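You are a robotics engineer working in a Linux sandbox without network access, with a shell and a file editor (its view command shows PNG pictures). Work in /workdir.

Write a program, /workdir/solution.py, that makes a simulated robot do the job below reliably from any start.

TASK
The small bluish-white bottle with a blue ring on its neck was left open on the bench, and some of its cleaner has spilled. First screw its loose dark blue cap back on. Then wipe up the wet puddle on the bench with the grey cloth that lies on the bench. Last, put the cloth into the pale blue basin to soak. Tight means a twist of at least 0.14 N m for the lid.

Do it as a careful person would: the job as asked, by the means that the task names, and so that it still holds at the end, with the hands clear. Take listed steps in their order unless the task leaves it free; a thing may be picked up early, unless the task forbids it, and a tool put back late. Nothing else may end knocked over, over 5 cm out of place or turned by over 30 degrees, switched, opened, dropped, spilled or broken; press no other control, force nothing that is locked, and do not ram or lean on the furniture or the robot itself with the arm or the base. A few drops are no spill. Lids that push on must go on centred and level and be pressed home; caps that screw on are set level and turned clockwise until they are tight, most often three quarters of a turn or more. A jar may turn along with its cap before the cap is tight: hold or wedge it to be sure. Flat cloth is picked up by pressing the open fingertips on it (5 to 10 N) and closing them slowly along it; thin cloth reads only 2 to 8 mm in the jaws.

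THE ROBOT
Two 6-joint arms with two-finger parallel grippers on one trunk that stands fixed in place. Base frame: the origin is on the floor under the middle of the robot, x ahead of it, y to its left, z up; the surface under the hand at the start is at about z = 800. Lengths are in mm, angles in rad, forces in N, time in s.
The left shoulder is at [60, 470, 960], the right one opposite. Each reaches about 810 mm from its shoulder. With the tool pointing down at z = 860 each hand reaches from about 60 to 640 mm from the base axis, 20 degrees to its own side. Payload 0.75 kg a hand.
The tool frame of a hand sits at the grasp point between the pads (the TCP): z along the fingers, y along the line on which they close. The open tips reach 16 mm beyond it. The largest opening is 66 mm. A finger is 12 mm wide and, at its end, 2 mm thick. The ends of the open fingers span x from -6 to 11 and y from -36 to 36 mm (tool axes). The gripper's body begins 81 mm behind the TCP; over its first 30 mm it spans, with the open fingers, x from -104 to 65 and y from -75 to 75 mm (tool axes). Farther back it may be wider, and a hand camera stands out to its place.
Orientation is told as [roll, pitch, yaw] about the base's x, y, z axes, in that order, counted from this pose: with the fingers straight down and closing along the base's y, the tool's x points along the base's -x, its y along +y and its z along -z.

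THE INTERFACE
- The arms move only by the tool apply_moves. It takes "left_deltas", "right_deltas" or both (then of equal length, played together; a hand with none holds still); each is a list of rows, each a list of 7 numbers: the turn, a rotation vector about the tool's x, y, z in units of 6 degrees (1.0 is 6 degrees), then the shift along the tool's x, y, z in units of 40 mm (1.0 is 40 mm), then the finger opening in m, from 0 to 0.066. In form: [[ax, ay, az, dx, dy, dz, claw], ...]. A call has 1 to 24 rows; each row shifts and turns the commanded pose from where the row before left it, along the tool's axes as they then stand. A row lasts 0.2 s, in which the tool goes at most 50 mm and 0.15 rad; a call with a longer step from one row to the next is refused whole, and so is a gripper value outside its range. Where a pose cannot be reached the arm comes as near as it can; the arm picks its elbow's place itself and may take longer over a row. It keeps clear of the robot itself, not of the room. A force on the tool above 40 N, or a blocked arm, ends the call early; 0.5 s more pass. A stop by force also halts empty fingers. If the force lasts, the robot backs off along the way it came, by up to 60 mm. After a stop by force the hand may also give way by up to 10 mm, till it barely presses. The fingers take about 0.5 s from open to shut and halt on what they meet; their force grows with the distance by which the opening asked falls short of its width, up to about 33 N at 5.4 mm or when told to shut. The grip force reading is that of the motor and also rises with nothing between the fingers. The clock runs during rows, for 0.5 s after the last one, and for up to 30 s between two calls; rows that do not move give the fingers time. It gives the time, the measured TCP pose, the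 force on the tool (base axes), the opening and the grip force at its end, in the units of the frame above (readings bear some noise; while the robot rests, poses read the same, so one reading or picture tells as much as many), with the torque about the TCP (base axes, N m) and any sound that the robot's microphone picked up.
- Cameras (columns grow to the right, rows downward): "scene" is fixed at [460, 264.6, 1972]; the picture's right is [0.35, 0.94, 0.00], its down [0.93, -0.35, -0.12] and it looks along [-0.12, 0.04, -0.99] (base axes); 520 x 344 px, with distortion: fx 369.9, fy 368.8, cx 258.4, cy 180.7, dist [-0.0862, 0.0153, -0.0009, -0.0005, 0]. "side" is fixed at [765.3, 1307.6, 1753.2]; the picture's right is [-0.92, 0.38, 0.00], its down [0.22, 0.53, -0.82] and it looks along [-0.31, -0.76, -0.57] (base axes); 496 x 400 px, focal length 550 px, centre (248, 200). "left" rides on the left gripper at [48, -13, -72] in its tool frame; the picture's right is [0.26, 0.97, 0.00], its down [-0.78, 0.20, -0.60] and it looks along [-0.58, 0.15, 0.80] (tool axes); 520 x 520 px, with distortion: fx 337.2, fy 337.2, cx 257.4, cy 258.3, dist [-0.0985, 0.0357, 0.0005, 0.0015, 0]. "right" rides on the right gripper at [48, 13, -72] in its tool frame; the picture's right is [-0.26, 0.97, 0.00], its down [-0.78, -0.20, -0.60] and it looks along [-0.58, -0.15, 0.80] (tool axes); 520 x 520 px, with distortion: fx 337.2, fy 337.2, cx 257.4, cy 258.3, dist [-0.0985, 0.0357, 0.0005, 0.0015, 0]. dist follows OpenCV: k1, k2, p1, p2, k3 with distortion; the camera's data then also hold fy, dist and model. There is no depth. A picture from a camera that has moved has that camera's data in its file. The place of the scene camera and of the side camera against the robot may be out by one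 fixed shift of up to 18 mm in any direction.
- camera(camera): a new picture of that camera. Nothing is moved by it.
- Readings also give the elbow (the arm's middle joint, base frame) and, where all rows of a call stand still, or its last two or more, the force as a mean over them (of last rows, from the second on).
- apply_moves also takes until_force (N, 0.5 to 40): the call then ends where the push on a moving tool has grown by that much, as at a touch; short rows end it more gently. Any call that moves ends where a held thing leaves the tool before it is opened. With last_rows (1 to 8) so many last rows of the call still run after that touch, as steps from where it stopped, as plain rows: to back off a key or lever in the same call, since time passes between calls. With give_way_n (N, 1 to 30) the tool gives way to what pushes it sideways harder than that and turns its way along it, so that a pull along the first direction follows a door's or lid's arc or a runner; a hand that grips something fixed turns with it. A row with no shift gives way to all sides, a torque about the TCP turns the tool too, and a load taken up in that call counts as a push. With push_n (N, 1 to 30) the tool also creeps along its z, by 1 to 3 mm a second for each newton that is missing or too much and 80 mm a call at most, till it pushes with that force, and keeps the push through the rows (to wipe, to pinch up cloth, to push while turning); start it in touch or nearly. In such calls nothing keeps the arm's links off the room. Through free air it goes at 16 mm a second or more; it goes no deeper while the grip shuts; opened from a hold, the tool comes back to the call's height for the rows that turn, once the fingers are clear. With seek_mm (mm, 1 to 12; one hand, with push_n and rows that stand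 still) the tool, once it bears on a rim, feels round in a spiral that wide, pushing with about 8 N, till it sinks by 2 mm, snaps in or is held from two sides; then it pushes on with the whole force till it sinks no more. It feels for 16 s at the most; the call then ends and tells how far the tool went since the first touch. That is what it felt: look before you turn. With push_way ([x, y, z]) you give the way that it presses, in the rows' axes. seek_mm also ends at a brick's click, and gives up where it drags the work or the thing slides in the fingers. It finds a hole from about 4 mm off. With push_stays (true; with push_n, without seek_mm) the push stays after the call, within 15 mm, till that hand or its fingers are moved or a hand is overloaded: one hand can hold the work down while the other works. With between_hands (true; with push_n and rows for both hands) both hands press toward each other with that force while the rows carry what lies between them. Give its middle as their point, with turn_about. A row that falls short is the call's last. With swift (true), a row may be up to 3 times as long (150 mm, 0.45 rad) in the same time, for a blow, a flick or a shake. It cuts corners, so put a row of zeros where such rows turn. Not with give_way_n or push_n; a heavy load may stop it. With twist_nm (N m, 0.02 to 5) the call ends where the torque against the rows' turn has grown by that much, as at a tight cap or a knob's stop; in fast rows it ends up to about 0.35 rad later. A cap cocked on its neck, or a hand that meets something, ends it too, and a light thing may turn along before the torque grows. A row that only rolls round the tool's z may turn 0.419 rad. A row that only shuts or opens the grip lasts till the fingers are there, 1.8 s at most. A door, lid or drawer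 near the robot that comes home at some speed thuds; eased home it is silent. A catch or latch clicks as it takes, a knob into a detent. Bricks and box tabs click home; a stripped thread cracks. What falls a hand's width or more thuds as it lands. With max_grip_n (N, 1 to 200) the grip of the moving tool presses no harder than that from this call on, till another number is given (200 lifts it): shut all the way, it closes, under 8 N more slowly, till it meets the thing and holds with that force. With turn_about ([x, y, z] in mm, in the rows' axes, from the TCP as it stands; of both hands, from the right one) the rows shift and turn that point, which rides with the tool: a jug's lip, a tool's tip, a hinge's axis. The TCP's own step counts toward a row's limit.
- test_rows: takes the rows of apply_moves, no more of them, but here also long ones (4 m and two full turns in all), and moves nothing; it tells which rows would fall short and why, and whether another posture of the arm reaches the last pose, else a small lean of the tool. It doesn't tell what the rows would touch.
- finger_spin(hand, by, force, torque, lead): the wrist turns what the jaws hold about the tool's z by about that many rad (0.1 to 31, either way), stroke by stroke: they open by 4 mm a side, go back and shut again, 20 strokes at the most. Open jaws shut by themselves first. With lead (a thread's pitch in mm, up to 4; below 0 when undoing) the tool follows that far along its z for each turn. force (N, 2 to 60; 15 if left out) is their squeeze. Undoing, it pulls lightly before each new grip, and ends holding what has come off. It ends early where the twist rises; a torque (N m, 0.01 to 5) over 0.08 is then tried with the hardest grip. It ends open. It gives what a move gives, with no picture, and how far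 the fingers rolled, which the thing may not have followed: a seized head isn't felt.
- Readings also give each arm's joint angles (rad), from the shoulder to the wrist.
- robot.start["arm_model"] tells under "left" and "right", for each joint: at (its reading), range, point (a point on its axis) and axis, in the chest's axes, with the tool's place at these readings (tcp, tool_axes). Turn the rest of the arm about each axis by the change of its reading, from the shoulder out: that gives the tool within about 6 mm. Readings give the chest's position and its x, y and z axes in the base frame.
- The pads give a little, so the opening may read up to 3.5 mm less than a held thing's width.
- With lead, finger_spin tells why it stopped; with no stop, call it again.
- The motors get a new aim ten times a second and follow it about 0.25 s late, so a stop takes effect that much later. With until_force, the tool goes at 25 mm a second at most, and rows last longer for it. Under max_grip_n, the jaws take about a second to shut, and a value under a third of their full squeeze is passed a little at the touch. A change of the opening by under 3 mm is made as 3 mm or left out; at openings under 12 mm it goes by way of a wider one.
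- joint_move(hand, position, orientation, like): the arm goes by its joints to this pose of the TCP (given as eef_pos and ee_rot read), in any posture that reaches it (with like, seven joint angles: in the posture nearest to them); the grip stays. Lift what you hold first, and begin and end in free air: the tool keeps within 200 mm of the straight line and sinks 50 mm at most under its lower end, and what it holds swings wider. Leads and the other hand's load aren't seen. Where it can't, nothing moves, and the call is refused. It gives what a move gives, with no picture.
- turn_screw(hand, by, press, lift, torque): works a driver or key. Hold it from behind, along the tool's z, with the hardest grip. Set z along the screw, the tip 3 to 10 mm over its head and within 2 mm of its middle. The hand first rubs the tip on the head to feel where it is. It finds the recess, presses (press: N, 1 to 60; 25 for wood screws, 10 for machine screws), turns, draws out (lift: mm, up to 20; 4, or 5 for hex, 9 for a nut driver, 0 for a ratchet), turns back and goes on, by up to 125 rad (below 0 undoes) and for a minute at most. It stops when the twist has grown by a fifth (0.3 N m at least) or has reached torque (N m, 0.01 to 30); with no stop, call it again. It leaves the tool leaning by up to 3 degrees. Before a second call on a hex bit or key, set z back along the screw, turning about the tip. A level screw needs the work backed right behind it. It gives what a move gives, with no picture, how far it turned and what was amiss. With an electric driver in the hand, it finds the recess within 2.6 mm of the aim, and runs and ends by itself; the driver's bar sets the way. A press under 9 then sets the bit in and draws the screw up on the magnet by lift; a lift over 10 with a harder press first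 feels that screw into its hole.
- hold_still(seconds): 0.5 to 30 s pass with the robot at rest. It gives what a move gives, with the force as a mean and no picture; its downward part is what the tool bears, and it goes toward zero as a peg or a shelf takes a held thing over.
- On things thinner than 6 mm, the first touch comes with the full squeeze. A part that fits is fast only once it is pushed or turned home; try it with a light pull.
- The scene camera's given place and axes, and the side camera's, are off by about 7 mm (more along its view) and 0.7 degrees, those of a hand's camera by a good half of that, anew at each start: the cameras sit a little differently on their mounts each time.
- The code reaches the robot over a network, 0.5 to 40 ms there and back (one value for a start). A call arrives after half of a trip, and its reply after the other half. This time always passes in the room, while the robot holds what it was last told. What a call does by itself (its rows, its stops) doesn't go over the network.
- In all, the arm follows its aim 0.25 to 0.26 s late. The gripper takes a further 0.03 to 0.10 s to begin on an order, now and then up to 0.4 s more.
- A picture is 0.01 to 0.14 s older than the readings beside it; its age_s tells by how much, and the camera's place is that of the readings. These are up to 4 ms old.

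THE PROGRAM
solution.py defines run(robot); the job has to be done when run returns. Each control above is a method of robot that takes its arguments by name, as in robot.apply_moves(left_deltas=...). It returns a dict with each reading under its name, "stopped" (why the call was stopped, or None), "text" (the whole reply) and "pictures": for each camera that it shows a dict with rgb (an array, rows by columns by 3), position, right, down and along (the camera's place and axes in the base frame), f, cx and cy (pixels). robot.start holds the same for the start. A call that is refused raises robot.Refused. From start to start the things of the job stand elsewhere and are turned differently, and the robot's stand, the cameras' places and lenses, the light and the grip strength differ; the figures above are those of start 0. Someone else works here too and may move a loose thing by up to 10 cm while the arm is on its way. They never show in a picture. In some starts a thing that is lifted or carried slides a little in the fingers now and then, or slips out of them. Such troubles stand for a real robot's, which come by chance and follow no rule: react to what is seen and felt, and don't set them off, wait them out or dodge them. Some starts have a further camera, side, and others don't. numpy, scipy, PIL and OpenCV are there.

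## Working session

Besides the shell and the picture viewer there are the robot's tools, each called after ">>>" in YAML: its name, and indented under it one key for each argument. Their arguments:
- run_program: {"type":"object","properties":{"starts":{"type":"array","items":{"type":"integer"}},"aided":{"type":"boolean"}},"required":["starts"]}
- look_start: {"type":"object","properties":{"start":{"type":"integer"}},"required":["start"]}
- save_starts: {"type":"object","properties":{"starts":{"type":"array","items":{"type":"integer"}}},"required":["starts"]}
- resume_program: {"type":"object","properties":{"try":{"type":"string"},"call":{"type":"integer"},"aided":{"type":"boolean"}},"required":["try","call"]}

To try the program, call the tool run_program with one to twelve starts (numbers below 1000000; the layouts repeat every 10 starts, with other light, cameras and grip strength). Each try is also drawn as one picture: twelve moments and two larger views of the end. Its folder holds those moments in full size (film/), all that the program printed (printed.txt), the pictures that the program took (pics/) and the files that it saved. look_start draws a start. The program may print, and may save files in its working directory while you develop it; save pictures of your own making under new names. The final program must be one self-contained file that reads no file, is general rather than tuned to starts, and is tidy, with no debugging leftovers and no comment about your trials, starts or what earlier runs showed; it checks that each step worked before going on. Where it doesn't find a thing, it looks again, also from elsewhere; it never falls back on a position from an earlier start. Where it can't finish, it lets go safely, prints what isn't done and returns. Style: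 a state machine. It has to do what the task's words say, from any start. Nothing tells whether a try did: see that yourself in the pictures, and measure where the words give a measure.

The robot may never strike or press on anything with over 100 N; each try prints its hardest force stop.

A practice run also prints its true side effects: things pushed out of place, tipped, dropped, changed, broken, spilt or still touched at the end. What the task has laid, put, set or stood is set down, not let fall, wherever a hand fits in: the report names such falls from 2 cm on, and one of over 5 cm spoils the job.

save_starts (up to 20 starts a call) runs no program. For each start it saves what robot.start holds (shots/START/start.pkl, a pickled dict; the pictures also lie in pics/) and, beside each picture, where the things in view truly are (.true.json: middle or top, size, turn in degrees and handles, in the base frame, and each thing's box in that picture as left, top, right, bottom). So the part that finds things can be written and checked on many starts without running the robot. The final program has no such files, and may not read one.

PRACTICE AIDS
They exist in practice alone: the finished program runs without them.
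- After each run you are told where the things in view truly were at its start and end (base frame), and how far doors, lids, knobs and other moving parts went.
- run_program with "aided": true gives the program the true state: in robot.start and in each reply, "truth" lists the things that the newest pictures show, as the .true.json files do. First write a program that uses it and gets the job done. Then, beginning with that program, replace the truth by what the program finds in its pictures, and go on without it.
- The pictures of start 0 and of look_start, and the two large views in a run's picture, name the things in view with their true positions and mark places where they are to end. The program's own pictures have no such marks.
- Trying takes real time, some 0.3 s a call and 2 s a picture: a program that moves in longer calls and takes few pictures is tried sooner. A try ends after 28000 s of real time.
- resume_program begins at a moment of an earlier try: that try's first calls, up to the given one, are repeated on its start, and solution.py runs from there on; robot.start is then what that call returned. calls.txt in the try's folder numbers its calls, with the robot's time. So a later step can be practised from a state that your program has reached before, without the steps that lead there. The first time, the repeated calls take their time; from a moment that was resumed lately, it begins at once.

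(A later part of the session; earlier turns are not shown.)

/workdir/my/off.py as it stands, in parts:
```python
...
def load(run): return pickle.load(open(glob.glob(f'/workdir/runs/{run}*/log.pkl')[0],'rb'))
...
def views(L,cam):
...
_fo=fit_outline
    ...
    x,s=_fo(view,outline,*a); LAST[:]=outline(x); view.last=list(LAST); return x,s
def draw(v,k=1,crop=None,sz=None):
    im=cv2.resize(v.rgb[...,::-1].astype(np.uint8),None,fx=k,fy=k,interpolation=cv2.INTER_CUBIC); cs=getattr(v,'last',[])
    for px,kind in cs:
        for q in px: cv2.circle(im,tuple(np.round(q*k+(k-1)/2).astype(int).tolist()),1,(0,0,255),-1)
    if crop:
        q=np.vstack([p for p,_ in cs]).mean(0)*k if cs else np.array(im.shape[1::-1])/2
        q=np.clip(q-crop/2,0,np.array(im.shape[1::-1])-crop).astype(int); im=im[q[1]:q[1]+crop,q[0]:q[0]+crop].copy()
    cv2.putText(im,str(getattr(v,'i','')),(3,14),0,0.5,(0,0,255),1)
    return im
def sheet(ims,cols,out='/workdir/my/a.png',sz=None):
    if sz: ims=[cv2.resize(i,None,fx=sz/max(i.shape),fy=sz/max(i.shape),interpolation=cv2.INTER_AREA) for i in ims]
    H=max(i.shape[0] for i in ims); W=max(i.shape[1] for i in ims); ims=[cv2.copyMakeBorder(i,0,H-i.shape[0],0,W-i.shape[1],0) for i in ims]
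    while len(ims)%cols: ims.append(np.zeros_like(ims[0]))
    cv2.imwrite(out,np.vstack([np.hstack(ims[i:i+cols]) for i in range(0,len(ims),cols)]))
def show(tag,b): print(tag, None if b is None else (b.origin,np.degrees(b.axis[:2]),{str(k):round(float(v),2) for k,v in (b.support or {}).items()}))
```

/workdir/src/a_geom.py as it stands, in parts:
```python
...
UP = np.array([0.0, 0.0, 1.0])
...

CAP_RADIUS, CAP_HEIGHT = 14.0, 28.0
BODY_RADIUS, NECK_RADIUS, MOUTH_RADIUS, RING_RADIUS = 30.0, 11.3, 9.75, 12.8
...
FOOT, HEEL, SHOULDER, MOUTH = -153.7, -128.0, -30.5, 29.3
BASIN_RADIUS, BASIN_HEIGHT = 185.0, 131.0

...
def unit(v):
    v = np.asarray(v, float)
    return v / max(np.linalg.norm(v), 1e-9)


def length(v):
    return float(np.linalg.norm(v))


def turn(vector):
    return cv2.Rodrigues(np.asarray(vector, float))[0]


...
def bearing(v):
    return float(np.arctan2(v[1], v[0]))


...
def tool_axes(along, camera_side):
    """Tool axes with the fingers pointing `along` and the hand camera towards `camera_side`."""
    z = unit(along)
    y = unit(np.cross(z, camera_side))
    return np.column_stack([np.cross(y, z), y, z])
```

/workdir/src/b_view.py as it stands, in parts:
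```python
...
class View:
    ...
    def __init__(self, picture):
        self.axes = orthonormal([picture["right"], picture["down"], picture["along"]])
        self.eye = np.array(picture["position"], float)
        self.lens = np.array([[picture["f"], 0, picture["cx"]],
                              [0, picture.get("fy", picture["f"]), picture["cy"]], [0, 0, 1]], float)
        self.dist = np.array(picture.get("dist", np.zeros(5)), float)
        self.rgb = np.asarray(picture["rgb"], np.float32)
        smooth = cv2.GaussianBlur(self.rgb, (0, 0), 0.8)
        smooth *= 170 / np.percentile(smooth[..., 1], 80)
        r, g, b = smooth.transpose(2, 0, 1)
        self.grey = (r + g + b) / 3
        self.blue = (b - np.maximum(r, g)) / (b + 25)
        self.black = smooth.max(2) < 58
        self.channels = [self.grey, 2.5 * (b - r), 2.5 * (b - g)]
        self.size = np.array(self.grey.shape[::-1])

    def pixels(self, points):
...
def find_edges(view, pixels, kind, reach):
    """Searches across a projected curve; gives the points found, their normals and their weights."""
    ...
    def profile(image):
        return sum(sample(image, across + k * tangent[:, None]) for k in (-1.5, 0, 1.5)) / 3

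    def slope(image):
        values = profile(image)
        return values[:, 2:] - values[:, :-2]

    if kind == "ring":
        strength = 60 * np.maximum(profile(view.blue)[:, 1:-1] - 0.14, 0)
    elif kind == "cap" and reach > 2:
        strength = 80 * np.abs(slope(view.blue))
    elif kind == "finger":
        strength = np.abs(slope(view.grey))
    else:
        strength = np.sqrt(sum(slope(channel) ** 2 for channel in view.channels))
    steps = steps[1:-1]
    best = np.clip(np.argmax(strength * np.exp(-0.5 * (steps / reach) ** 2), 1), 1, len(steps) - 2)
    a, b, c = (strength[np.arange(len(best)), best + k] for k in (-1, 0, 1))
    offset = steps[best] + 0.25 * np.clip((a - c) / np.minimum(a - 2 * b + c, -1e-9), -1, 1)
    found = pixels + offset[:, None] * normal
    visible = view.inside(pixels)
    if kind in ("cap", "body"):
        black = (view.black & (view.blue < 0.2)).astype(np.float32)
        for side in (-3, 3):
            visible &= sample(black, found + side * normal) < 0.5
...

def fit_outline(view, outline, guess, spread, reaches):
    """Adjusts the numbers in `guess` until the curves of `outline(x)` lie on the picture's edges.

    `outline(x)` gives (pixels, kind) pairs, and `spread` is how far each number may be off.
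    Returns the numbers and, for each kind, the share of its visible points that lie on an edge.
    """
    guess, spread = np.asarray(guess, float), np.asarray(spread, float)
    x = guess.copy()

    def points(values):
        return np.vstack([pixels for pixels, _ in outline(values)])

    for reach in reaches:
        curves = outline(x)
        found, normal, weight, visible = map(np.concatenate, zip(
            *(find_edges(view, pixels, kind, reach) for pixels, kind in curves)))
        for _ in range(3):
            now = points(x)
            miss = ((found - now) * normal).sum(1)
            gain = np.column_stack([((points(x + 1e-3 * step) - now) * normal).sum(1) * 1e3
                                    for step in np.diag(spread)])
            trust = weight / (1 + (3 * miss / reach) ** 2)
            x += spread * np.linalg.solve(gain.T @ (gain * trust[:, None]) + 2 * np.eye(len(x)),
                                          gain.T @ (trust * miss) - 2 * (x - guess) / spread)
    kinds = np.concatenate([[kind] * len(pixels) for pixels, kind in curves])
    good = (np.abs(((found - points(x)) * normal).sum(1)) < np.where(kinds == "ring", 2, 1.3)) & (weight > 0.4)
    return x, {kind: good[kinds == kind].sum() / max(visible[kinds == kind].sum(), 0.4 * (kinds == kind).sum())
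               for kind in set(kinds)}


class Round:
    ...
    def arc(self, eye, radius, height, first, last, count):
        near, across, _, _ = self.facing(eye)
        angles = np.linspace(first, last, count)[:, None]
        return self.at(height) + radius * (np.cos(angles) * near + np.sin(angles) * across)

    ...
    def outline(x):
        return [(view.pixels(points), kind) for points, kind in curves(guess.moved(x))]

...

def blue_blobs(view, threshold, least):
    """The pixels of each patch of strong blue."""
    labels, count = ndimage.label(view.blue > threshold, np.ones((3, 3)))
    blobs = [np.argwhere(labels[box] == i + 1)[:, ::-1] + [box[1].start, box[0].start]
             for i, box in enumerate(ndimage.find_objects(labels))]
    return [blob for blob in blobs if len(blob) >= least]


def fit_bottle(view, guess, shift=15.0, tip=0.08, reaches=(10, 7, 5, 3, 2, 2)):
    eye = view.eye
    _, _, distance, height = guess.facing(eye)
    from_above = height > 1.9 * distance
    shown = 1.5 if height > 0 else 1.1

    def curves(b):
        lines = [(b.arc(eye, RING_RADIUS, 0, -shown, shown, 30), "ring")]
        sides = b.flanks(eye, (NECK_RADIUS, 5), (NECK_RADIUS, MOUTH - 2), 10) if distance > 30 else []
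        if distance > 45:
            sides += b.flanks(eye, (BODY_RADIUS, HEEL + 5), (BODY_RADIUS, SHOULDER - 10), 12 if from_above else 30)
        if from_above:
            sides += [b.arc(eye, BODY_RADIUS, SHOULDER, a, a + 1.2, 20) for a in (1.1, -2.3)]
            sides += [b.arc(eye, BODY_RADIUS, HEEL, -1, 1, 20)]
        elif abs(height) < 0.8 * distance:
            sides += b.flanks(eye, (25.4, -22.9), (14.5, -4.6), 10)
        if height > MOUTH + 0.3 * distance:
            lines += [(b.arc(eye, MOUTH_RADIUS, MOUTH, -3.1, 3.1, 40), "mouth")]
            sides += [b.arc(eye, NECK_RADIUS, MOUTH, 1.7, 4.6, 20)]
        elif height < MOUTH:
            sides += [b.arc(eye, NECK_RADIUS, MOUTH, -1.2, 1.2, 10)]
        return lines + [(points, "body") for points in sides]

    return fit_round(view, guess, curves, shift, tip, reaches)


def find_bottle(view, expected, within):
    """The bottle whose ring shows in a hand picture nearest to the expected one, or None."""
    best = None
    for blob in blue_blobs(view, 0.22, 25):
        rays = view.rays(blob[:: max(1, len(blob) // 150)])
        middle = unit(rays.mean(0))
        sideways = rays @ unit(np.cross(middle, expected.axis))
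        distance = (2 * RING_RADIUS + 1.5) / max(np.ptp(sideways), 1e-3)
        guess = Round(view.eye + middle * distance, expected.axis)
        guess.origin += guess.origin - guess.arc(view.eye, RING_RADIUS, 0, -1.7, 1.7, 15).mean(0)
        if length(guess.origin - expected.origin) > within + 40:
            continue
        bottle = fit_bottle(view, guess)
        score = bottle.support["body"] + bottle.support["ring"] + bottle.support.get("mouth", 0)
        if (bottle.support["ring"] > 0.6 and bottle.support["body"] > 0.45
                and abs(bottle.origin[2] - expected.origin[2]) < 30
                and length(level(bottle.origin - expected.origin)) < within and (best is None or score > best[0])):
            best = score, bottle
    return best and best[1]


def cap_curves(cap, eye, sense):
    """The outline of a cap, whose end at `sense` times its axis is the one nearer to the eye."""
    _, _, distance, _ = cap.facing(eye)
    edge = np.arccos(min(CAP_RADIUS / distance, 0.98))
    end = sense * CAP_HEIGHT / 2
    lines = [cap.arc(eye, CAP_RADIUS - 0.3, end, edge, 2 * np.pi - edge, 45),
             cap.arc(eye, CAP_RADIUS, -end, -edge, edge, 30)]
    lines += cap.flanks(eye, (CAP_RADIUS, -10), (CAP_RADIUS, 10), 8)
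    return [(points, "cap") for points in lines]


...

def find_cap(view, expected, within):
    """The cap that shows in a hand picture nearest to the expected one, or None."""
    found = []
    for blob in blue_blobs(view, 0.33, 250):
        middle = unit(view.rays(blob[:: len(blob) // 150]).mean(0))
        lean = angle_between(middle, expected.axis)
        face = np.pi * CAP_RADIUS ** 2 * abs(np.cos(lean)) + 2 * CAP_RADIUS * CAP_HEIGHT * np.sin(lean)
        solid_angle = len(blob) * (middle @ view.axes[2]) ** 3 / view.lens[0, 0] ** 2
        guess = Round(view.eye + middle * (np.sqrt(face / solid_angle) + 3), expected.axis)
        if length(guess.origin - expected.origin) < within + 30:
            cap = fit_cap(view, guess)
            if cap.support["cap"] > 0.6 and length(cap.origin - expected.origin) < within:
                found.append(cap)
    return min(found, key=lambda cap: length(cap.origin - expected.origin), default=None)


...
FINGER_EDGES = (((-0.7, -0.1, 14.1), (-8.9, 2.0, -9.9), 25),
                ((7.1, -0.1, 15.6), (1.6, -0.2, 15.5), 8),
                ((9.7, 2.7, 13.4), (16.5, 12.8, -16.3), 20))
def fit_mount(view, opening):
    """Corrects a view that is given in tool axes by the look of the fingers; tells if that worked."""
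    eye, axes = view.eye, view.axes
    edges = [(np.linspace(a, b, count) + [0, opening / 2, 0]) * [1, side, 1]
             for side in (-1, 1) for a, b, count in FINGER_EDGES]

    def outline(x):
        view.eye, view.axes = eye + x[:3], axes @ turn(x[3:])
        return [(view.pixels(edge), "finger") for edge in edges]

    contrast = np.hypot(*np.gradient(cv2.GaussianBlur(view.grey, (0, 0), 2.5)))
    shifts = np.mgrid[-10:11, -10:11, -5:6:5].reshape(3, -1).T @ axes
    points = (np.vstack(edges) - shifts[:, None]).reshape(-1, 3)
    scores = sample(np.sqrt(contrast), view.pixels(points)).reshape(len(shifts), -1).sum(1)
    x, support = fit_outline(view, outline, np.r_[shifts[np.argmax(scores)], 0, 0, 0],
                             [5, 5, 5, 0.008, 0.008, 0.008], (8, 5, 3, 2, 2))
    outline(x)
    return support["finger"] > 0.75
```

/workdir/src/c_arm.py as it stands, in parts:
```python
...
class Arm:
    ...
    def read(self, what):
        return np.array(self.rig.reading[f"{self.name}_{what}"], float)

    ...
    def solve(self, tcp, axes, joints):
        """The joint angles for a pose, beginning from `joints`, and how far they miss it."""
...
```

View /workdir/my/a.png

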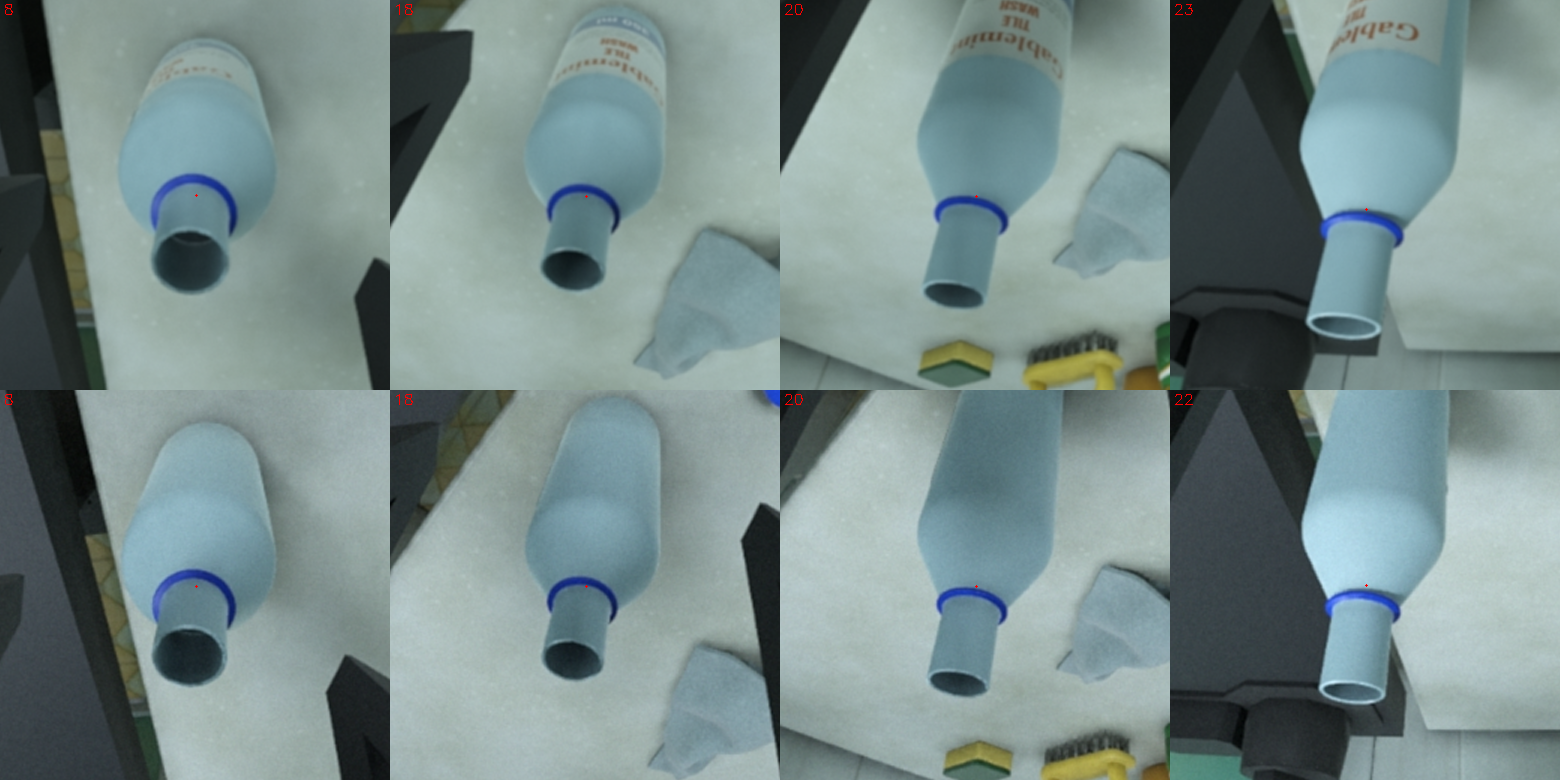

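```bash
cd /workdir; python3 - <<'E'
s=open('src/b_view.py').read()
a=s.index('def fit_outline'); b=s.index('def blue_blobs')
s=s[:a]+'''def fit_outline(view, curves, project, guess, spread, reaches):
    """Adjusts the numbers in `guess` until a model's curves lie on the picture's edges.

    `curves(x)` gives the model's (points, kind) pairs, `project(x, points)` their pixels, and `spread`
    says how far each number may be off. Returns the numbers and, for each kind of curve, the share of
    its visible points that lie on an edge.
    """
    guess, spread = np.asarray(guess, float), np.asarray(spread, float)
    x = guess.copy()
    for reach in reaches:
        model = [(points, kind) for points, kind in curves(x) if len(points) > 1]
        points = np.vstack([points for points, _ in model])
        found, normal, weight, visible = map(np.concatenate, zip(
            *(find_edges(view, project(x, curve), kind, reach) for curve, kind in model)))
        for _ in range(3):
            now = project(x, points)
            miss = ((found - now) * normal).sum(1)
            gain = np.column_stack([((project(x + 1e-3 * step, points) - now) * normal).sum(1) * 1e3
                                    for step in np.diag(spread)])
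            trust = weight / (1 + (3 * miss / reach) ** 2)
            x += spread * np.linalg.solve(gain.T @ (gain * trust[:, None]) + 2 * np.eye(len(x)),
                                          gain.T @ (trust * miss) - 2 * (x - guess) / spread)
    kinds = np.concatenate([[kind] * len(curve) for curve, kind in model])
    good = (np.abs(((found - project(x, points)) * normal).sum(1)) < 1.4) & (weight > 0.4)
    return x, {kind: good[kinds == kind].sum() / max(visible[kinds == kind].sum(), 0.4 * (kinds == kind).sum())
               for _, kind in model}


class Round:
    """Where a round thing is: its origin and its axis, and how well its outline fitted."""

    def __init__(self, origin, axis, support=None):
        self.origin, self.axis, self.support = np.asarray(origin, float), unit(axis), support

    def at(self, height):
        return self.origin + height * self.axis

    def frame(self, eye):
        """Axes with z along the thing and x towards the eye."""
        return tool_axes(self.axis, eye - self.origin)


def revolve(eye, radius, height, angle):
    """Points of a round thing in its own frame, with angles counted from the side that faces the eye."""
    radius, height, angle = np.broadcast_arrays(radius, height, angle + bearing(eye))
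    return np.column_stack([radius * np.cos(angle), radius * np.sin(angle), height])


def silhouette(eye, profile, spacing, widest=np.pi):
    """The two halves of the outline of a convex profile of (radius, height) pairs, given bottom first."""
    knots = []
    for (r0, z0), (r1, z1) in zip(profile, profile[1:]):
        cos = (r0 + (r1 - r0) * (eye[2] - z0) / max(z1 - z0, 1e-6)) / max(length(eye[:2]), 1e-3)
        angle = np.arccos(np.clip(cos, -1, 1))
        knots += [(r0, z0, angle), (r1, z1, angle)]
    knots = np.array(knots)
    step = np.diff(knots, axis=0)
    run = np.r_[0, np.cumsum(np.hypot(np.hypot(step[:, 0], step[:, 1]), knots[1:, 0] * step[:, 2]))]
    radius, height, angle = (np.interp(np.arange(0, run[-1], spacing), run, column) for column in knots.T)
    keep = (angle > 1e-3) & (angle < widest - 1e-3)
    return [revolve(eye, radius[keep], height[keep], side * angle[keep]) for side in (1, -1)]


def fit_round(view, guess, curves, shift, tip, reaches):
    """Fits a round thing's place and lean; `curves(eye)` gives its model in its own frame."""
    frame = guess.frame(view.eye)

    def pose(x):
        return guess.origin + x[:3], frame @ turn([x[3], x[4], 0])

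    def project(x, points):
        origin, axes = pose(x)
        return view.pixels(origin + points @ axes.T)

    def model(x):
        origin, axes = pose(x)
        return curves((view.eye - origin) @ axes)

    x, support = fit_outline(view, model, project, np.zeros(5), [shift] * 3 + [tip] * 2, reaches)
    origin, axes = pose(x)
    return Round(origin, axes[:, 2], support)


'''+s[b:]
a=s.index('def fit_bottle'); b=s.index('def find_bottle')
s=s[:a]+'''def bottle_curves(eye):
    shown = 1.5 if eye[2] > 0 else 1.1
    curves = [(revolve(eye, RING_RADIUS, 0, np.linspace(-shown, shown, 30)), "ring")]
    curves += [(half, "body") for half in silhouette(eye, BODY, 3.0, 2.3) + silhouette(eye, NECK, 2.0)]
    if eye[2] > MOUTH + 0.3 * length(eye[:2]):
        curves += [(revolve(eye, MOUTH_RADIUS, MOUTH, np.linspace(-3.1, 3.1, 40)), "mouth")]
    return curves


def fit_bottle(view, guess, shift=15.0, tip=0.08, reaches=(10, 7, 5, 3, 2, 2)):
    return fit_round(view, guess, bottle_curves, shift, tip, reaches)


'''+s[b:]
s=s.replace("guess.origin += guess.origin - guess.arc(view.eye, RING_RADIUS, 0, -1.7, 1.7, 15).mean(0)","guess.origin -= 0.6 * RING_RADIUS * guess.frame(view.eye)[:, 0]")
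a=s.index('def cap_curves'); b=s.index('def find_cap')
s=s[:a]+'''def cap_curves(eye):
    return [(half, "cap") for half in silhouette(eye, CAP, 1.2)]


def fit_cap(view, guess, shift=10.0, tip=0.05, reaches=(10, 6, 4, 3, 2, 2)):
    return fit_round(view, guess, cap_curves, shift, tip, reaches)


'''+s[b:]
a=s.index('    edges = [(np.linspace(a, b, count)'); b=s.index('    contrast = ')
s=s[:a]+'''    edges = [((np.linspace(a, b, count) + [0, opening / 2, 0]) * [1, side, 1], "finger")
             for side in (-1, 1) for a, b, count in FINGER_EDGES]

    def project(x, points):
        return view.pixels(eye + (points - eye - x[:3]) @ turn(x[3:]).T)

'''+s[b:]
s=s.replace("points = (np.vstack(edges) - shifts","points = (np.vstack([edge for edge, _ in edges]) - shifts")
s=s.replace("fit_outline(view, outline, np.r_[shifts","fit_outline(view, lambda x: edges, project, np.r_[shifts").replace("    outline(x)\n","    view.eye, view.axes = eye + x[:3], axes @ turn(x[3:])\n")
s=s.replace('''        strength = 60 * np.maximum(profile(view.blue)[:, 1:-1] - 0.14, 0)''','''        strength = 250 * profile(view.band)[:, 1:-1]''')
s=s.replace('''        self.black =''','''        self.band = cv2.GaussianBlur(np.clip(self.blue - 0.14, 0, 0.15), (0, 0), 2)
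        self.black =''')
s=s.replace('''strength = 80 * np.abs(slope(view.blue))''','''strength = 150 * np.abs(slope(np.minimum(view.blue, 0.25)))''')
open('src/b_view.py','w').write(s)
s=open('src/a_geom.py').read()
a=s.index('CAP_RADIUS, CAP'); b=s.index('BASIN_RADIUS,')
s=s[:a]+'''# Shapes as (radius, height) profiles: the cap's from its middle, the bottle's from its blue ring.
CAP_RADIUS, CAP_HEIGHT = 14.0, 28.0
CAP = ((0, -14), (14, -14), (14, 13), (13.2, 14), (0, 14))
FOOT, MOUTH, BODY_RADIUS, MOUTH_RADIUS, RING_RADIUS = -153.7, 29.3, 30.0, 9.75, 12.8
BODY = ((0, FOOT), (27, FOOT), (29.8, -148), (29.8, -36), (27.5, -27), (14.5, -5))
NECK = ((11.3, 5), (11.3, MOUTH), (0, MOUTH))
'''+s[b:]
open('src/a_geom.py','w').write(s)
s=open('my/off.py').read()
a=s.index('def fit_outline'); b=s.index('def draw')
s=s[:a]+'''def fit_outline(view,curves,project,*a):
    x,s=_fo(view,curves,project,*a); view.last=[(project(x,p),k) for p,k in curves(x) if len(p)>1]; return x,s
'''+s[b:]
open('my/off.py','w').write(s)
E
cat > my/t.py <<'E'
import off
from off import *
from scipy.optimize import minimize
D=[]
for run,cam,B,sl in(('007_start0','left',[288,38,947.5],slice(1,12)),('007_start16','left',[272,78,948],slice(1,12)),('006','right',[296,24,960],slice(1,4))):
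    for v in views(load(run),cam)[sl]:
        b=find_bottle(v,Round(B,UP),60); show(run,b)
        if b: D.append((v,b))
def setm(m):
    foot,rh,zh,z1,r2,z2,r3,rn,mouth,ri,rr=m
    off.BODY=((0,foot),(rh,foot),(29.8,foot+zh),(29.8,z1),(r2,z2),(r3,-5)); off.NECK=((rn,5),(rn,mouth),(0,mouth)); off.MOUTH=mouth; off.MOUTH_RADIUS=ri; off.RING_RADIUS=rr
m=np.array([-153.7,27,5.7,-36,27.5,-27,14.5,11.3,29.3,9.75,12.8]); m0=m.copy()
from scipy.spatial import cKDTree
def P(v,b,x):
    fr=b.frame(v.eye); o=b.origin+x[:3]; A=fr@turn([x[3],x[4],0]); return [(v.pixels(o+p@A.T),k) for p,k in bottle_curves((v.eye-o)@A) if len(p)>1]
def resid(v,b,x,ms):
    out=[]
    for (px,k),(f,n,w,_) in zip(P(v,b,x),ms):
        i=cKDTree(px).query(f)[1]; j=np.clip(i+1,0,len(px)-1); i0=np.clip(i-1,0,len(px)-1); t=px[j]-px[i0]; t/=np.linalg.norm(t,axis=1,keepdims=True)+1e-9
        out.append(((f-px[i])*(t[:,::-1]*[1,-1])).sum(1))
    return np.concatenate(out)
for it in range(6):
    setm(m); H=np.eye(11)*0.3; g=-(m-m0)*0.3
    D=[(v,fit_bottle(v,b,tip=0.2,reaches=(4,3,2,2))) for v,b in D]
    for v,b in D:
        setm(m); ms=[find_edges(v,px,k,3 if it<3 else 2) for px,k in P(v,b,np.zeros(5))]; r=resid(v,b,np.zeros(5),ms); w=np.concatenate([x[2] for x in ms])/(1+r**2)
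        Jx=np.column_stack([(resid(v,b,e,ms)-r)/e.sum() for e in np.diag([.1,.1,.1,.001,.001])]); Jm=[]
        for e in np.eye(11)*0.1:
            setm(m+e); r2=resid(v,b,np.zeros(5),ms); Jm.append((r2-r)/0.1 if len(r2)==len(r) else r*0)
        Jm=np.array(Jm).T; s=np.sqrt(w)[:,None]; Jx=Jx*s; Jm=Jm*s; rr=r*s[:,0]; Q=Jx@np.linalg.pinv(Jx); Jm=Jm-Q@Jm; H+=Jm.T@Jm; g-=Jm.T@rr
    m=m+np.linalg.solve(H,g); print(np.round(m,2).tolist(),np.mean([b.support['body'] for _,b in D]))
setm(m)
for v,b in D: show('',fit_bottle(v,b,tip=0.2))
E
python3 my/t.py
```

```text
007_start0 None
007_start0 None
007_start0 None
007_start0 None
007_start0 None
007_start0 None
007_start0 None
007_start0 None
007_start0 None
007_start0 None
007_start0 None
007_start16 None
007_start16 None
007_start16 None
007_start16 None
007_start16 None
007_start16 None
007_start16 None
007_start16 None
007_start16 None
007_start16 None
007_start16 None
006 None
006 None
006 None
[-153.7, 27.0, 5.7, -36.0, 27.5, -27.0, 14.5, 11.3, 29.3, 9.75, 12.8] nan
[-153.7, 27.0, 5.7, -36.0, 27.5, -27.0, 14.5, 11.3, 29.3, 9.75, 12.8] nan
[-153.7, 27.0, 5.7, -36.0, 27.5, -27.0, 14.5, 11.3, 29.3, 9.75, 12.8] nan
[-153.7, 27.0, 5.7, -36.0, 27.5, -27.0, 14.5, 11.3, 29.3, 9.75, 12.8] nan
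[-153.7, 27.0, 5.7, -36.0, 27.5, -27.0, 14.5, 11.3, 29.3, 9.75, 12.8] nan
[-153.7, 27.0, 5.7, -36.0, 27.5, -27.0, 14.5, 11.3, 29.3, 9.75, 12.8] nan
numpy/_core/fromnumeric.py:3860: RuntimeWarning: Mean of empty slice.
  return _methods._mean(a, axis=axis, dtype=dtype,
numpy/_core/_methods.py:144: RuntimeWarning: invalid value encountered in scalar divide
  ret = ret.dtype.type(ret / rcount)
```

```bash
cd /workdir; cat > my/t2.py <<'E'
from off import *
V=views(load('007_start0'),'left')[1:]; ims=[]
for v in V[:2]:
    show('',find_bottle(v,Round([290,38,947.5],[0,-.05,1]),60)); ims.append(draw(v,2,390)); print([len(b) for b in blue_blobs(v,0.22,25)])
    show('',fit_bottle(v,Round([290,38,947.5],[0,-.05,1]))); ims.append(draw(v,2,390))
sheet(ims,4)
E
python3 my/t2.py
```

```text
 None
[685]
 (array([293.6,  39.9, 952.7]), array([-1.2, -2.9]), {'ring': 0.07, 'body': 0.61, 'mouth': 0.9})
 None
[639]
 (array([289.7,  40.7, 953.9]), array([-0.9, -2.8]), {'ring': 0.0, 'body': 0.58, 'mouth': 0.4})
```

View /workdir/my/a.png

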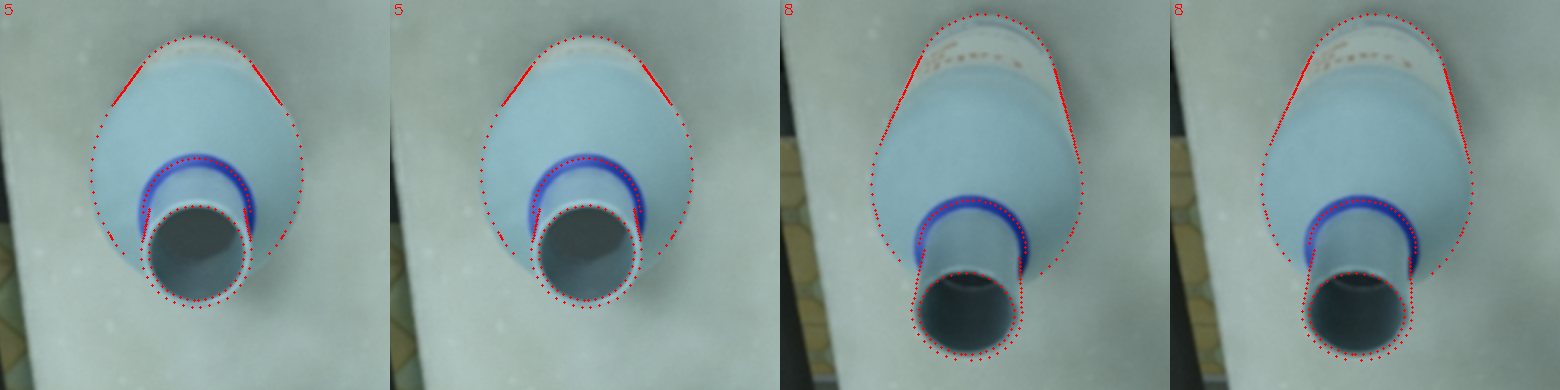

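```bash
cd /workdir; sed -i 's/np.clip(self.blue - 0.14, 0, 0.15), (0, 0), 2)/np.clip(self.blue - 0.17, 0, 0.3), (0, 0), 1.5)/; s/bottle.support\["ring"\] > 0.6/bottle.support["ring"] > RS/' src/b_view.py; echo "RS=-1" > src/d_tmp.py; python3 my/t.py | tail -32
```

```text
007_start16 (array([277.2,  81.4, 950.1]), array([-3.3, -3.7]), {'ring': 0.07, 'body': 0.65, 'mouth': 0.7})
007_start16 (array([276.5,  76. , 946.8]), array([-2.6, -4.5]), {'ring': 0.5, 'body': 0.52, 'mouth': 0.8})
007_start16 (array([272.3,  78.3, 942.3]), array([-2.7, -4.4]), {'ring': 0.63, 'body': 0.76})
007_start16 (array([279.5,  85.5, 944.3]), array([-2.9, -4.3]), {'ring': 0.47, 'body': 0.67, 'mouth': 0.68})
007_start16 (array([278.7,  78.7, 951.1]), array([-3.7, -3.7]), {'ring': 0.13, 'body': 0.71, 'mouth': 0.7})
007_start16 (array([275.4,  78.9, 955.5]), array([-3.4, -3.1]), {'ring': 0.03, 'body': 0.62, 'mouth': 0.7})
006 (array([298.6,  23. , 960. ]), array([1.3, 1.1]), {'ring': 0.5, 'body': 0.78})
006 (array([296.3,  23.2, 959.4]), array([1.1, 0.9]), {'ring': 0.8, 'body': 0.64})
006 None
[-153.31, 26.82, 6.0, -35.15, 27.8, -26.73, 14.55, 11.08, 28.98, 9.74, 12.56] 0.619500552331365
[-152.34, 27.33, 5.2, -34.63, 28.03, -26.98, 14.47, 10.99, 28.68, 9.7, 12.46] 0.6942234971110729
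[-152.3, 27.39, 5.29, -34.38, 28.26, -27.32, 14.43, 10.96, 28.59, 9.64, 12.41] 0.7239160697334526
[-152.36, 27.41, 5.49, -34.37, 28.34, -27.53, 14.44, 10.94, 28.54, 9.61, 12.4] 0.7394925163400679
[-152.12, 27.59, 5.37, -34.41, 28.39, -27.63, 14.42, 10.94, 28.53, 9.61, 12.4] 0.7376831267137834
[-152.03, 27.65, 5.36, -34.5, 28.42, -27.71, 14.43, 10.94, 28.52, 9.61, 12.4] 0.7425810492026945
 (array([293.6,  40.1, 954.8]), array([-1.1, -2.8]), {'ring': 0.83, 'body': 0.72, 'mouth': 0.85})
 (array([292.1,  38.4, 954.6]), array([-1.1, -2.9]), {'ring': 0.83, 'body': 0.68, 'mouth': 0.9})
 (array([275. ,  42.9, 948.2]), array([-0.5, -3.2]), {'ring': 0.7, 'body': 0.59})
 (array([292.8,  41.2, 954.2]), array([-1. , -2.9]), {'ring': 0.83, 'body': 0.73, 'mouth': 0.72})
 (array([292.3,  36.4, 954.8]), array([-1. , -2.8]), {'ring': 0.9, 'body': 0.64, 'mouth': 0.65})
 (array([277.4,  80. , 950.2]), array([-3.3, -4. ]), {'ring': 1.0, 'body': 0.82, 'mouth': 0.53})
 (array([277.8,  80.7, 946.6]), array([-3.1, -4.4]), {'ring': 0.93, 'body': 0.74, 'mouth': 0.9})
 (array([275.6,  78.6, 953.1]), array([-3.3, -3.7]), {'ring': 0.9, 'body': 0.86, 'mouth': 0.88})
 (array([278.8,  81.4, 951.2]), array([-3.2, -3.9]), {'ring': 0.9, 'body': 0.86, 'mouth': 0.85})
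 (array([277.5,  80.9, 949.9]), array([-3.1, -4.1]), {'ring': 0.87, 'body': 0.62, 'mouth': 0.65})
 (array([275.2,  77.8, 948.4]), array([-2.7, -4.2]), {'ring': 0.63, 'body': 0.7, 'mouth': 0.82})
 (array([272.7,  79.9, 943.2]), array([-2.5, -4.1]), {'ring': 0.7, 'body': 0.75, 'mouth': 0.65})
 (array([279.4,  83.8, 942.1]), array([-2.9, -5. ]), {'ring': 0.73, 'body': 0.68, 'mouth': 0.55})
 (array([278.7,  78.7, 951.6]), array([-3.7, -3.7]), {'ring': 0.8, 'body': 0.83, 'mouth': 0.88})
 (array([276.1,  78.8, 954.3]), array([-3.2, -3.2]), {'ring': 0.93, 'body': 0.67, 'mouth': 0.53})
 (array([297.2,  20.6, 959.1]), array([ 0.4, -0.3]), {'ring': 0.9, 'body': 0.76})
 (array([295.6,  22. , 959.1]), array([ 0.4, -0.6]), {'ring': 0.63, 'body': 0.76})
```

```bash
cd /workdir; rm src/d_tmp.py; python3 - <<'E'
s=open('src/a_geom.py').read()
a=s.index('FOOT, MOUTH'); b=s.index('BASIN_RADIUS,')
s=s[:a]+'''FOOT, MOUTH, BODY_RADIUS, MOUTH_RADIUS, RING_RADIUS = -153.1, 28.7, 30.0, 9.7, 12.5
BODY = ((0, FOOT), (27.8, FOOT), (30, -147.7), (30, -34.7), (28.6, -27.9), (14.5, -5))
NECK = ((11, 5), (11, MOUTH), (0, MOUTH))
'''+s[b:]
open('src/a_geom.py','w').write(s)
s=open('src/b_view.py').read()
s=s.replace('> RS','> 0.5').replace('(2 * RING_RADIUS + 1.5)','(2 * RING_RADIUS + 2.5)')
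open('src/b_view.py','w').write(s)
E
cat > my/t2.py <<'E'
import off
from off import *
_fb=off.fit_bottle
def fb(v,g,**k):
    b=_fb(v,g,**k); print('     init err',(g.origin-b.origin)@v.axes.T,end=' '); return b
off.fit_bottle=fb
ims=[]
for run,cam,B,sl in(('007_start0','left',[288,38,947.5],slice(1,12)),('006','left',[288,38,947.5],slice(1,7)),('006','right',[296,24,960],slice(1,6))):
    for v in views(load(run),cam)[sl]:
        b=find_bottle(v,Round(B,UP),60); show('',b)
        if b is None: ims.append(draw(v,1,390))
for run,C in(('007_start0',[315,180,811]),('007_start16',[315,180,811])):
    for v in views(load(run),'left')[12:]:
        c=find_cap(v,Round(C,UP),60); show('cap',c)
        if c: show('   free',fit_cap(v,c,tip=0.3))
if ims: sheet(ims,4)
E
python3 my/t2.py
```

```text
     init err [ 0.6  0.5 -0.4]  (array([293.6,  39.8, 953.7]), array([-1.1, -2.8]), {'ring': 0.8, 'body': 0.71, 'mouth': 0.82})
     init err [-0.4 -0.1  1.6]  (array([289.4,  39.8, 951.5]), array([-1., -3.]), {'ring': 0.77, 'body': 0.69, 'mouth': 0.53})
     init err [-2.4 -1.4  6.7]  None
     init err [ 0.6 -0.6  2.3]  (array([292.4,  38.2, 953.7]), array([-1.1, -2.9]), {'ring': 0.9, 'body': 0.67, 'mouth': 0.8})
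     init err [ 0.6 -0.5  1.4]  None
     init err [-1.7 -1.2  8.3]  None
     init err [-1.8  1.9  8.2]  None
     init err [-1.4  0.4  0.6]  (array([274.7,  42.3, 947.9]), array([-0.5, -3.1]), {'ring': 0.73, 'body': 0.59})
     init err [-1.2 -0.6  1. ]  (array([275.9,  44.2, 945.6]), array([-0.2, -0.7]), {'ring': 0.77, 'body': 0.47, 'mouth': 0.57})
     init err [-1.7 -0.6  2.1]  (array([292.4,  41.1, 952.9]), array([-1.1, -2.9]), {'ring': 0.83, 'body': 0.69, 'mouth': 0.75})
     init err [ 0.7 -0.1  1.6]  (array([292.8,  36.4, 953.7]), array([-1. , -2.8]), {'ring': 0.93, 'body': 0.61, 'mouth': 0.68})
     init err [-0.6 -4.  11.5]  None
     init err [ 0.1  1.4 -1.4]  (array([290.4,  42.3, 951.6]), array([-0.9, -2.9]), {'ring': 0.8, 'body': 0.59, 'mouth': 0.65})
     init err [ 0.3 -2.1  5.3]  None
     init err [-0.9 -0.2  0.5]  (array([289.4,  36.8, 950.4]), array([-0.9, -3. ]), {'ring': 1.0, 'body': 0.67, 'mouth': 0.68})
     init err [ 0.9  0.4 -1.5]  (array([296.1,  36.3, 953.6]), array([-1.5, -2.7]), {'ring': 0.93, 'body': 0.52, 'mouth': 0.8})
     init err [ 0.9  0.5 -0.6]  (array([295.6,  36.7, 953.8]), array([-1. , -2.6]), {'ring': 0.7, 'body': 0.69, 'mouth': 0.55})
     init err [ 1.7 -0.5 31.4]  (array([298. ,  21.8, 959.7]), array([ 0.4, -0.3]), {'ring': 0.9, 'body': 0.77})
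     init err [ 2.1  2.3 15.6]  (array([296.1,  22.8, 959.6]), array([ 0.4, -0.7]), {'ring': 0.63, 'body': 0.76})
     init err [ 1.9  3.6 11.2]  None
     init err [-1.2  1.9 -0.1]  None
     init err [-1.1  0.2  2.5]  None
cap None
cap None
cap None
cap None
cap None
cap None
cap None
cap None
```

View /workdir/my/a.png

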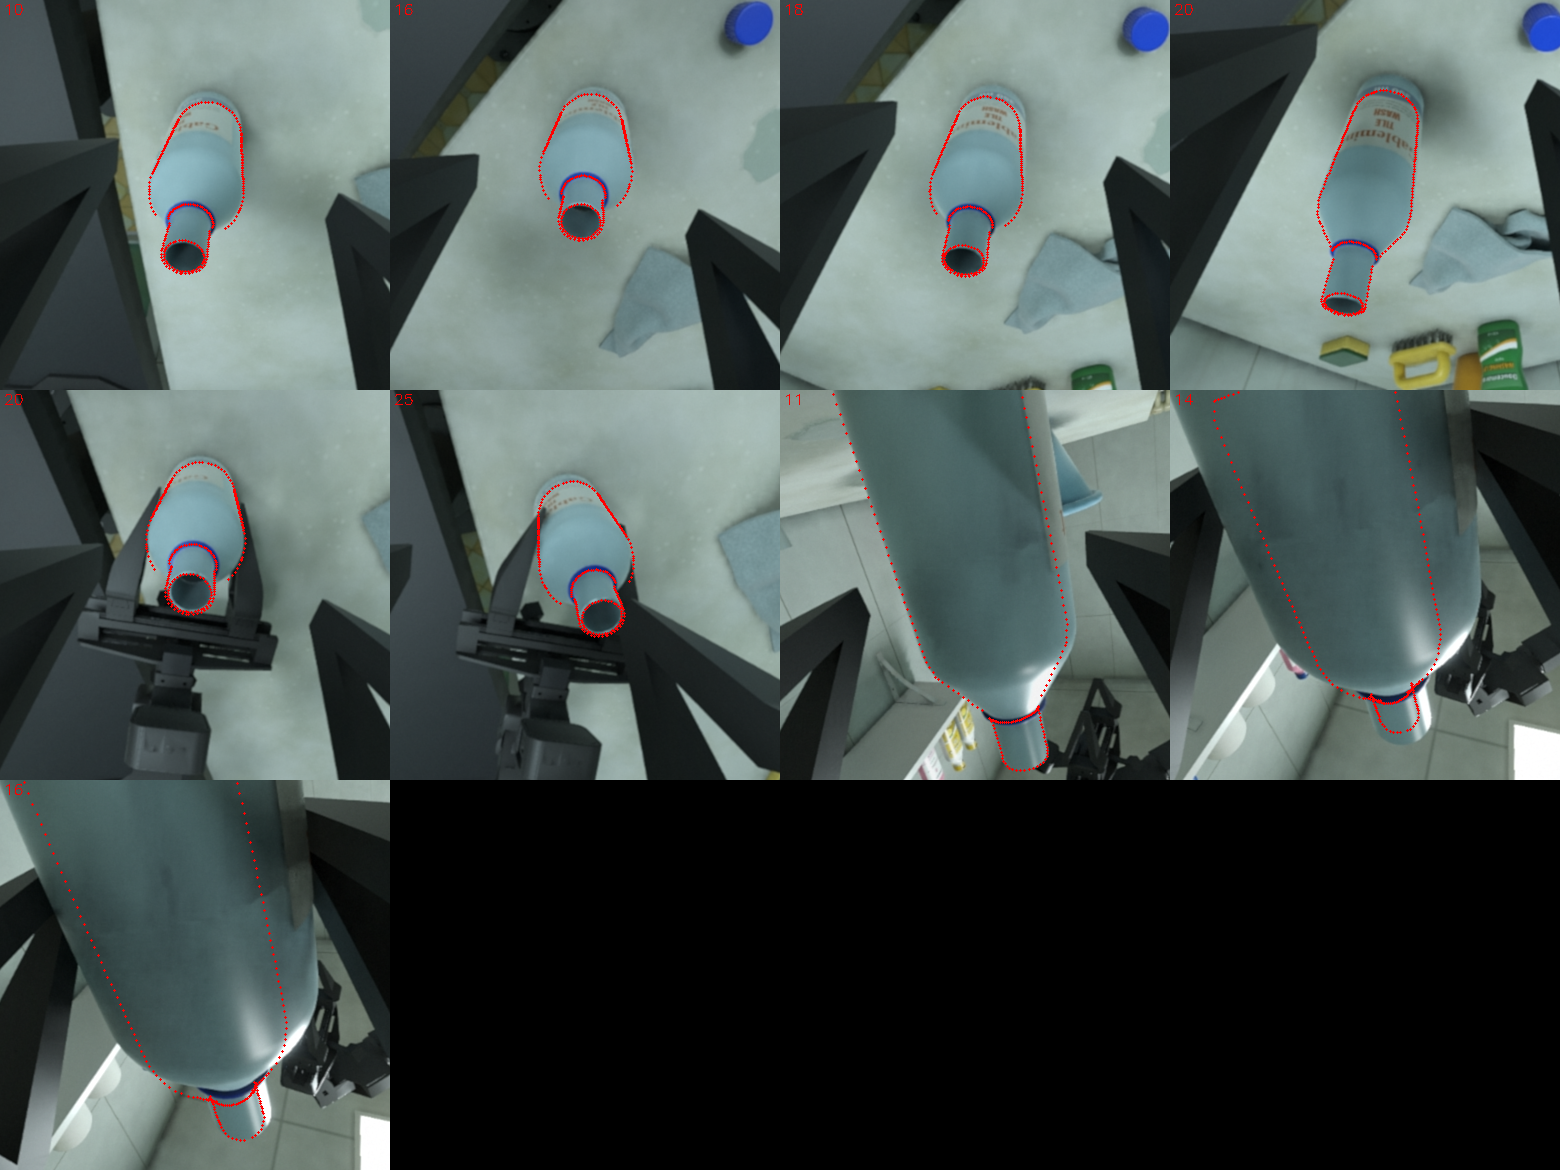

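```bash
cd /workdir; python3 - <<'E'
s=open('src/b_view.py').read()
a=s.index('def fit_bottle'); b=s.index('def cap_curves')
s=s[:a]+'''def best_fit(view, guess, curves, ranges, tip):
    """The best of several fits that begin at other ranges and leans than the guess."""
    frame = guess.frame(view.eye)
    leans = [0 * UP] + [sign * 0.05 * frame[:, i] for i in (0, 1) for sign in (1, -1)]
    fits = [fit_round(view, Round(view.eye + scale * (guess.origin - view.eye), guess.axis + lean),
                      curves, 10.0, tip, (6, 4, 3, 2, 2)) for scale in ranges for lean in leans]
    return max(fits, key=lambda fit: fit.support["all"])


def find_bottle(view, expected, within):
    """The bottle whose ring shows in a hand picture near the expected one, or None."""
    found = []
    for blob in blue_blobs(view, 0.22, 40):
        rays = view.rays(blob[:: max(1, len(blob) // 150)])
        middle = unit(rays.mean(0))
        width = np.ptp(rays @ unit(np.cross(middle, expected.axis)))
        guess = Round(view.eye + middle * (2 * RING_RADIUS + 2) / max(width, 1e-3), expected.axis)
        guess.origin -= 0.6 * RING_RADIUS * guess.frame(view.eye)[:, 0]
        if length(guess.origin - expected.origin) < within + 40 and abs(guess.origin[2] - expected.origin[2]) < 50:
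            bottle = best_fit(view, guess, bottle_curves, (0.87, 0.94, 1.0, 1.05), 0.08)
            if (bottle.support["ring"] > 0.4 and bottle.support["body"] > 0.5
                    and length(bottle.origin - expected.origin) < within):
                found.append(bottle)
    return max(found, key=lambda bottle: bottle.support["all"], default=None)


'''+s[b:]
s=s.replace('''    return x, {kind: good[kinds == kind].sum() / max(visible[kinds == kind].sum(), 0.4 * (kinds == kind).sum())
               for _, kind in model}''','''    groups = {kind: kinds == kind for _, kind in model} | {"all": np.ones(len(kinds), bool)}
    return x, {kind: good[group].sum() / max(visible[group].sum(), 0.4 * group.sum()) for kind, group in groups.items()}''')
s=s.replace("np.argmax(strength * np.exp","np.argmax(np.sqrt(strength) * np.exp")
open('src/b_view.py','w').write(s)
E
cat > my/t2.py <<'E'
import off,time
from off import *
ims=[]
for run,cam,B,sl in(('007_start0','left',[288,38,947.5],slice(1,12)),('006','left',[288,38,947.5],slice(1,7)),('006','right',[296,24,960],slice(1,6))):
    for v in views(load(run),cam)[sl]:
        t=time.time(); b=find_bottle(v,Round(B,UP),60); show('%.2f'%(time.time()-t),b)
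for run,C in(('007_start0',[315,180,811]),('007_start16',[315,180,811])):
    for v in views(load(run),'left')[12:]:
        c=find_cap(v,Round(C,UP),60); show('cap',c); ims.append(draw(v,3,390))
if ims: sheet(ims,4)
E
python3 my/t2.py
```

```text
0.55 (array([293.6,  39.8, 953.6]), array([-1.1, -2.8]), {'ring': 0.8, 'body': 0.62, 'mouth': 0.78, 'all': 0.67})
0.55 (array([289.4,  39.9, 951.9]), array([-0.9, -3. ]), {'ring': 0.87, 'body': 0.65, 'mouth': 0.57, 'all': 0.67})
0.55 (array([284.5,  42.1, 949.8]), array([-0.8, -3.1]), {'ring': 0.87, 'body': 0.64, 'mouth': 0.65, 'all': 0.67})
0.58 (array([292.4,  38.2, 953.8]), array([-1.2, -2.9]), {'ring': 0.87, 'body': 0.54, 'mouth': 0.9, 'all': 0.64})
0.58 (array([288.8,  38. , 952. ]), array([-0.8, -2.9]), {'ring': 0.9, 'body': 0.66, 'mouth': 0.82, 'all': 0.72})
0.60 None
0.60 None
0.61 (array([275.2,  43.7, 948.8]), array([-0.3, -2.6]), {'ring': 0.7, 'body': 0.59, 'all': 0.61})
0.64 (array([276.4,  45.9, 947. ]), array([-0.6, -3.3]), {'ring': 1.0, 'body': 0.54, 'mouth': 0.65, 'all': 0.61})
0.63 (array([292.4,  41.1, 953. ]), array([-1.1, -2.9]), {'ring': 0.77, 'body': 0.6, 'mouth': 0.6, 'all': 0.62})
0.60 (array([292.7,  36.4, 954.1]), array([-1.1, -2.8]), {'ring': 0.87, 'body': 0.59, 'mouth': 0.6, 'all': 0.63})
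0.58 (array([291. ,  41.6, 950.4]), array([-1., -3.]), {'ring': 0.97, 'body': 0.75, 'mouth': 0.78, 'all': 0.79})
0.59 (array([290.4,  42.3, 951.1]), array([-0.9, -3. ]), {'ring': 0.67, 'body': 0.58, 'mouth': 0.8, 'all': 0.63})
0.58 (array([289.4,  37. , 950.3]), array([-0.9, -3. ]), {'ring': 1.0, 'body': 0.61, 'mouth': 0.4, 'all': 0.63})
0.61 (array([289.5,  36.7, 950.1]), array([-0.8, -3.1]), {'ring': 0.97, 'body': 0.54, 'mouth': 0.7, 'all': 0.64})
0.53 None
0.56 (array([295.5,  36.7, 954.2]), array([-0.9, -2.6]), {'ring': 1.0, 'body': 0.56, 'mouth': 0.47, 'all': 0.61})
0.50 (array([298. ,  21.9, 959.8]), array([ 0.4, -0.4]), {'ring': 0.9, 'body': 0.73, 'all': 0.76})
0.51 (array([296. ,  22.7, 959.5]), array([ 0.4, -0.7]), {'ring': 0.63, 'body': 0.69, 'all': 0.68})
0.51 (array([294.7,  23.2, 959.4]), array([ 0.3, -0.9]), {'ring': 0.67, 'body': 0.58, 'all': 0.6})
0.00 None
0.51 None
cap None
cap None
cap None
cap None
cap None
cap None
cap None
cap None
```

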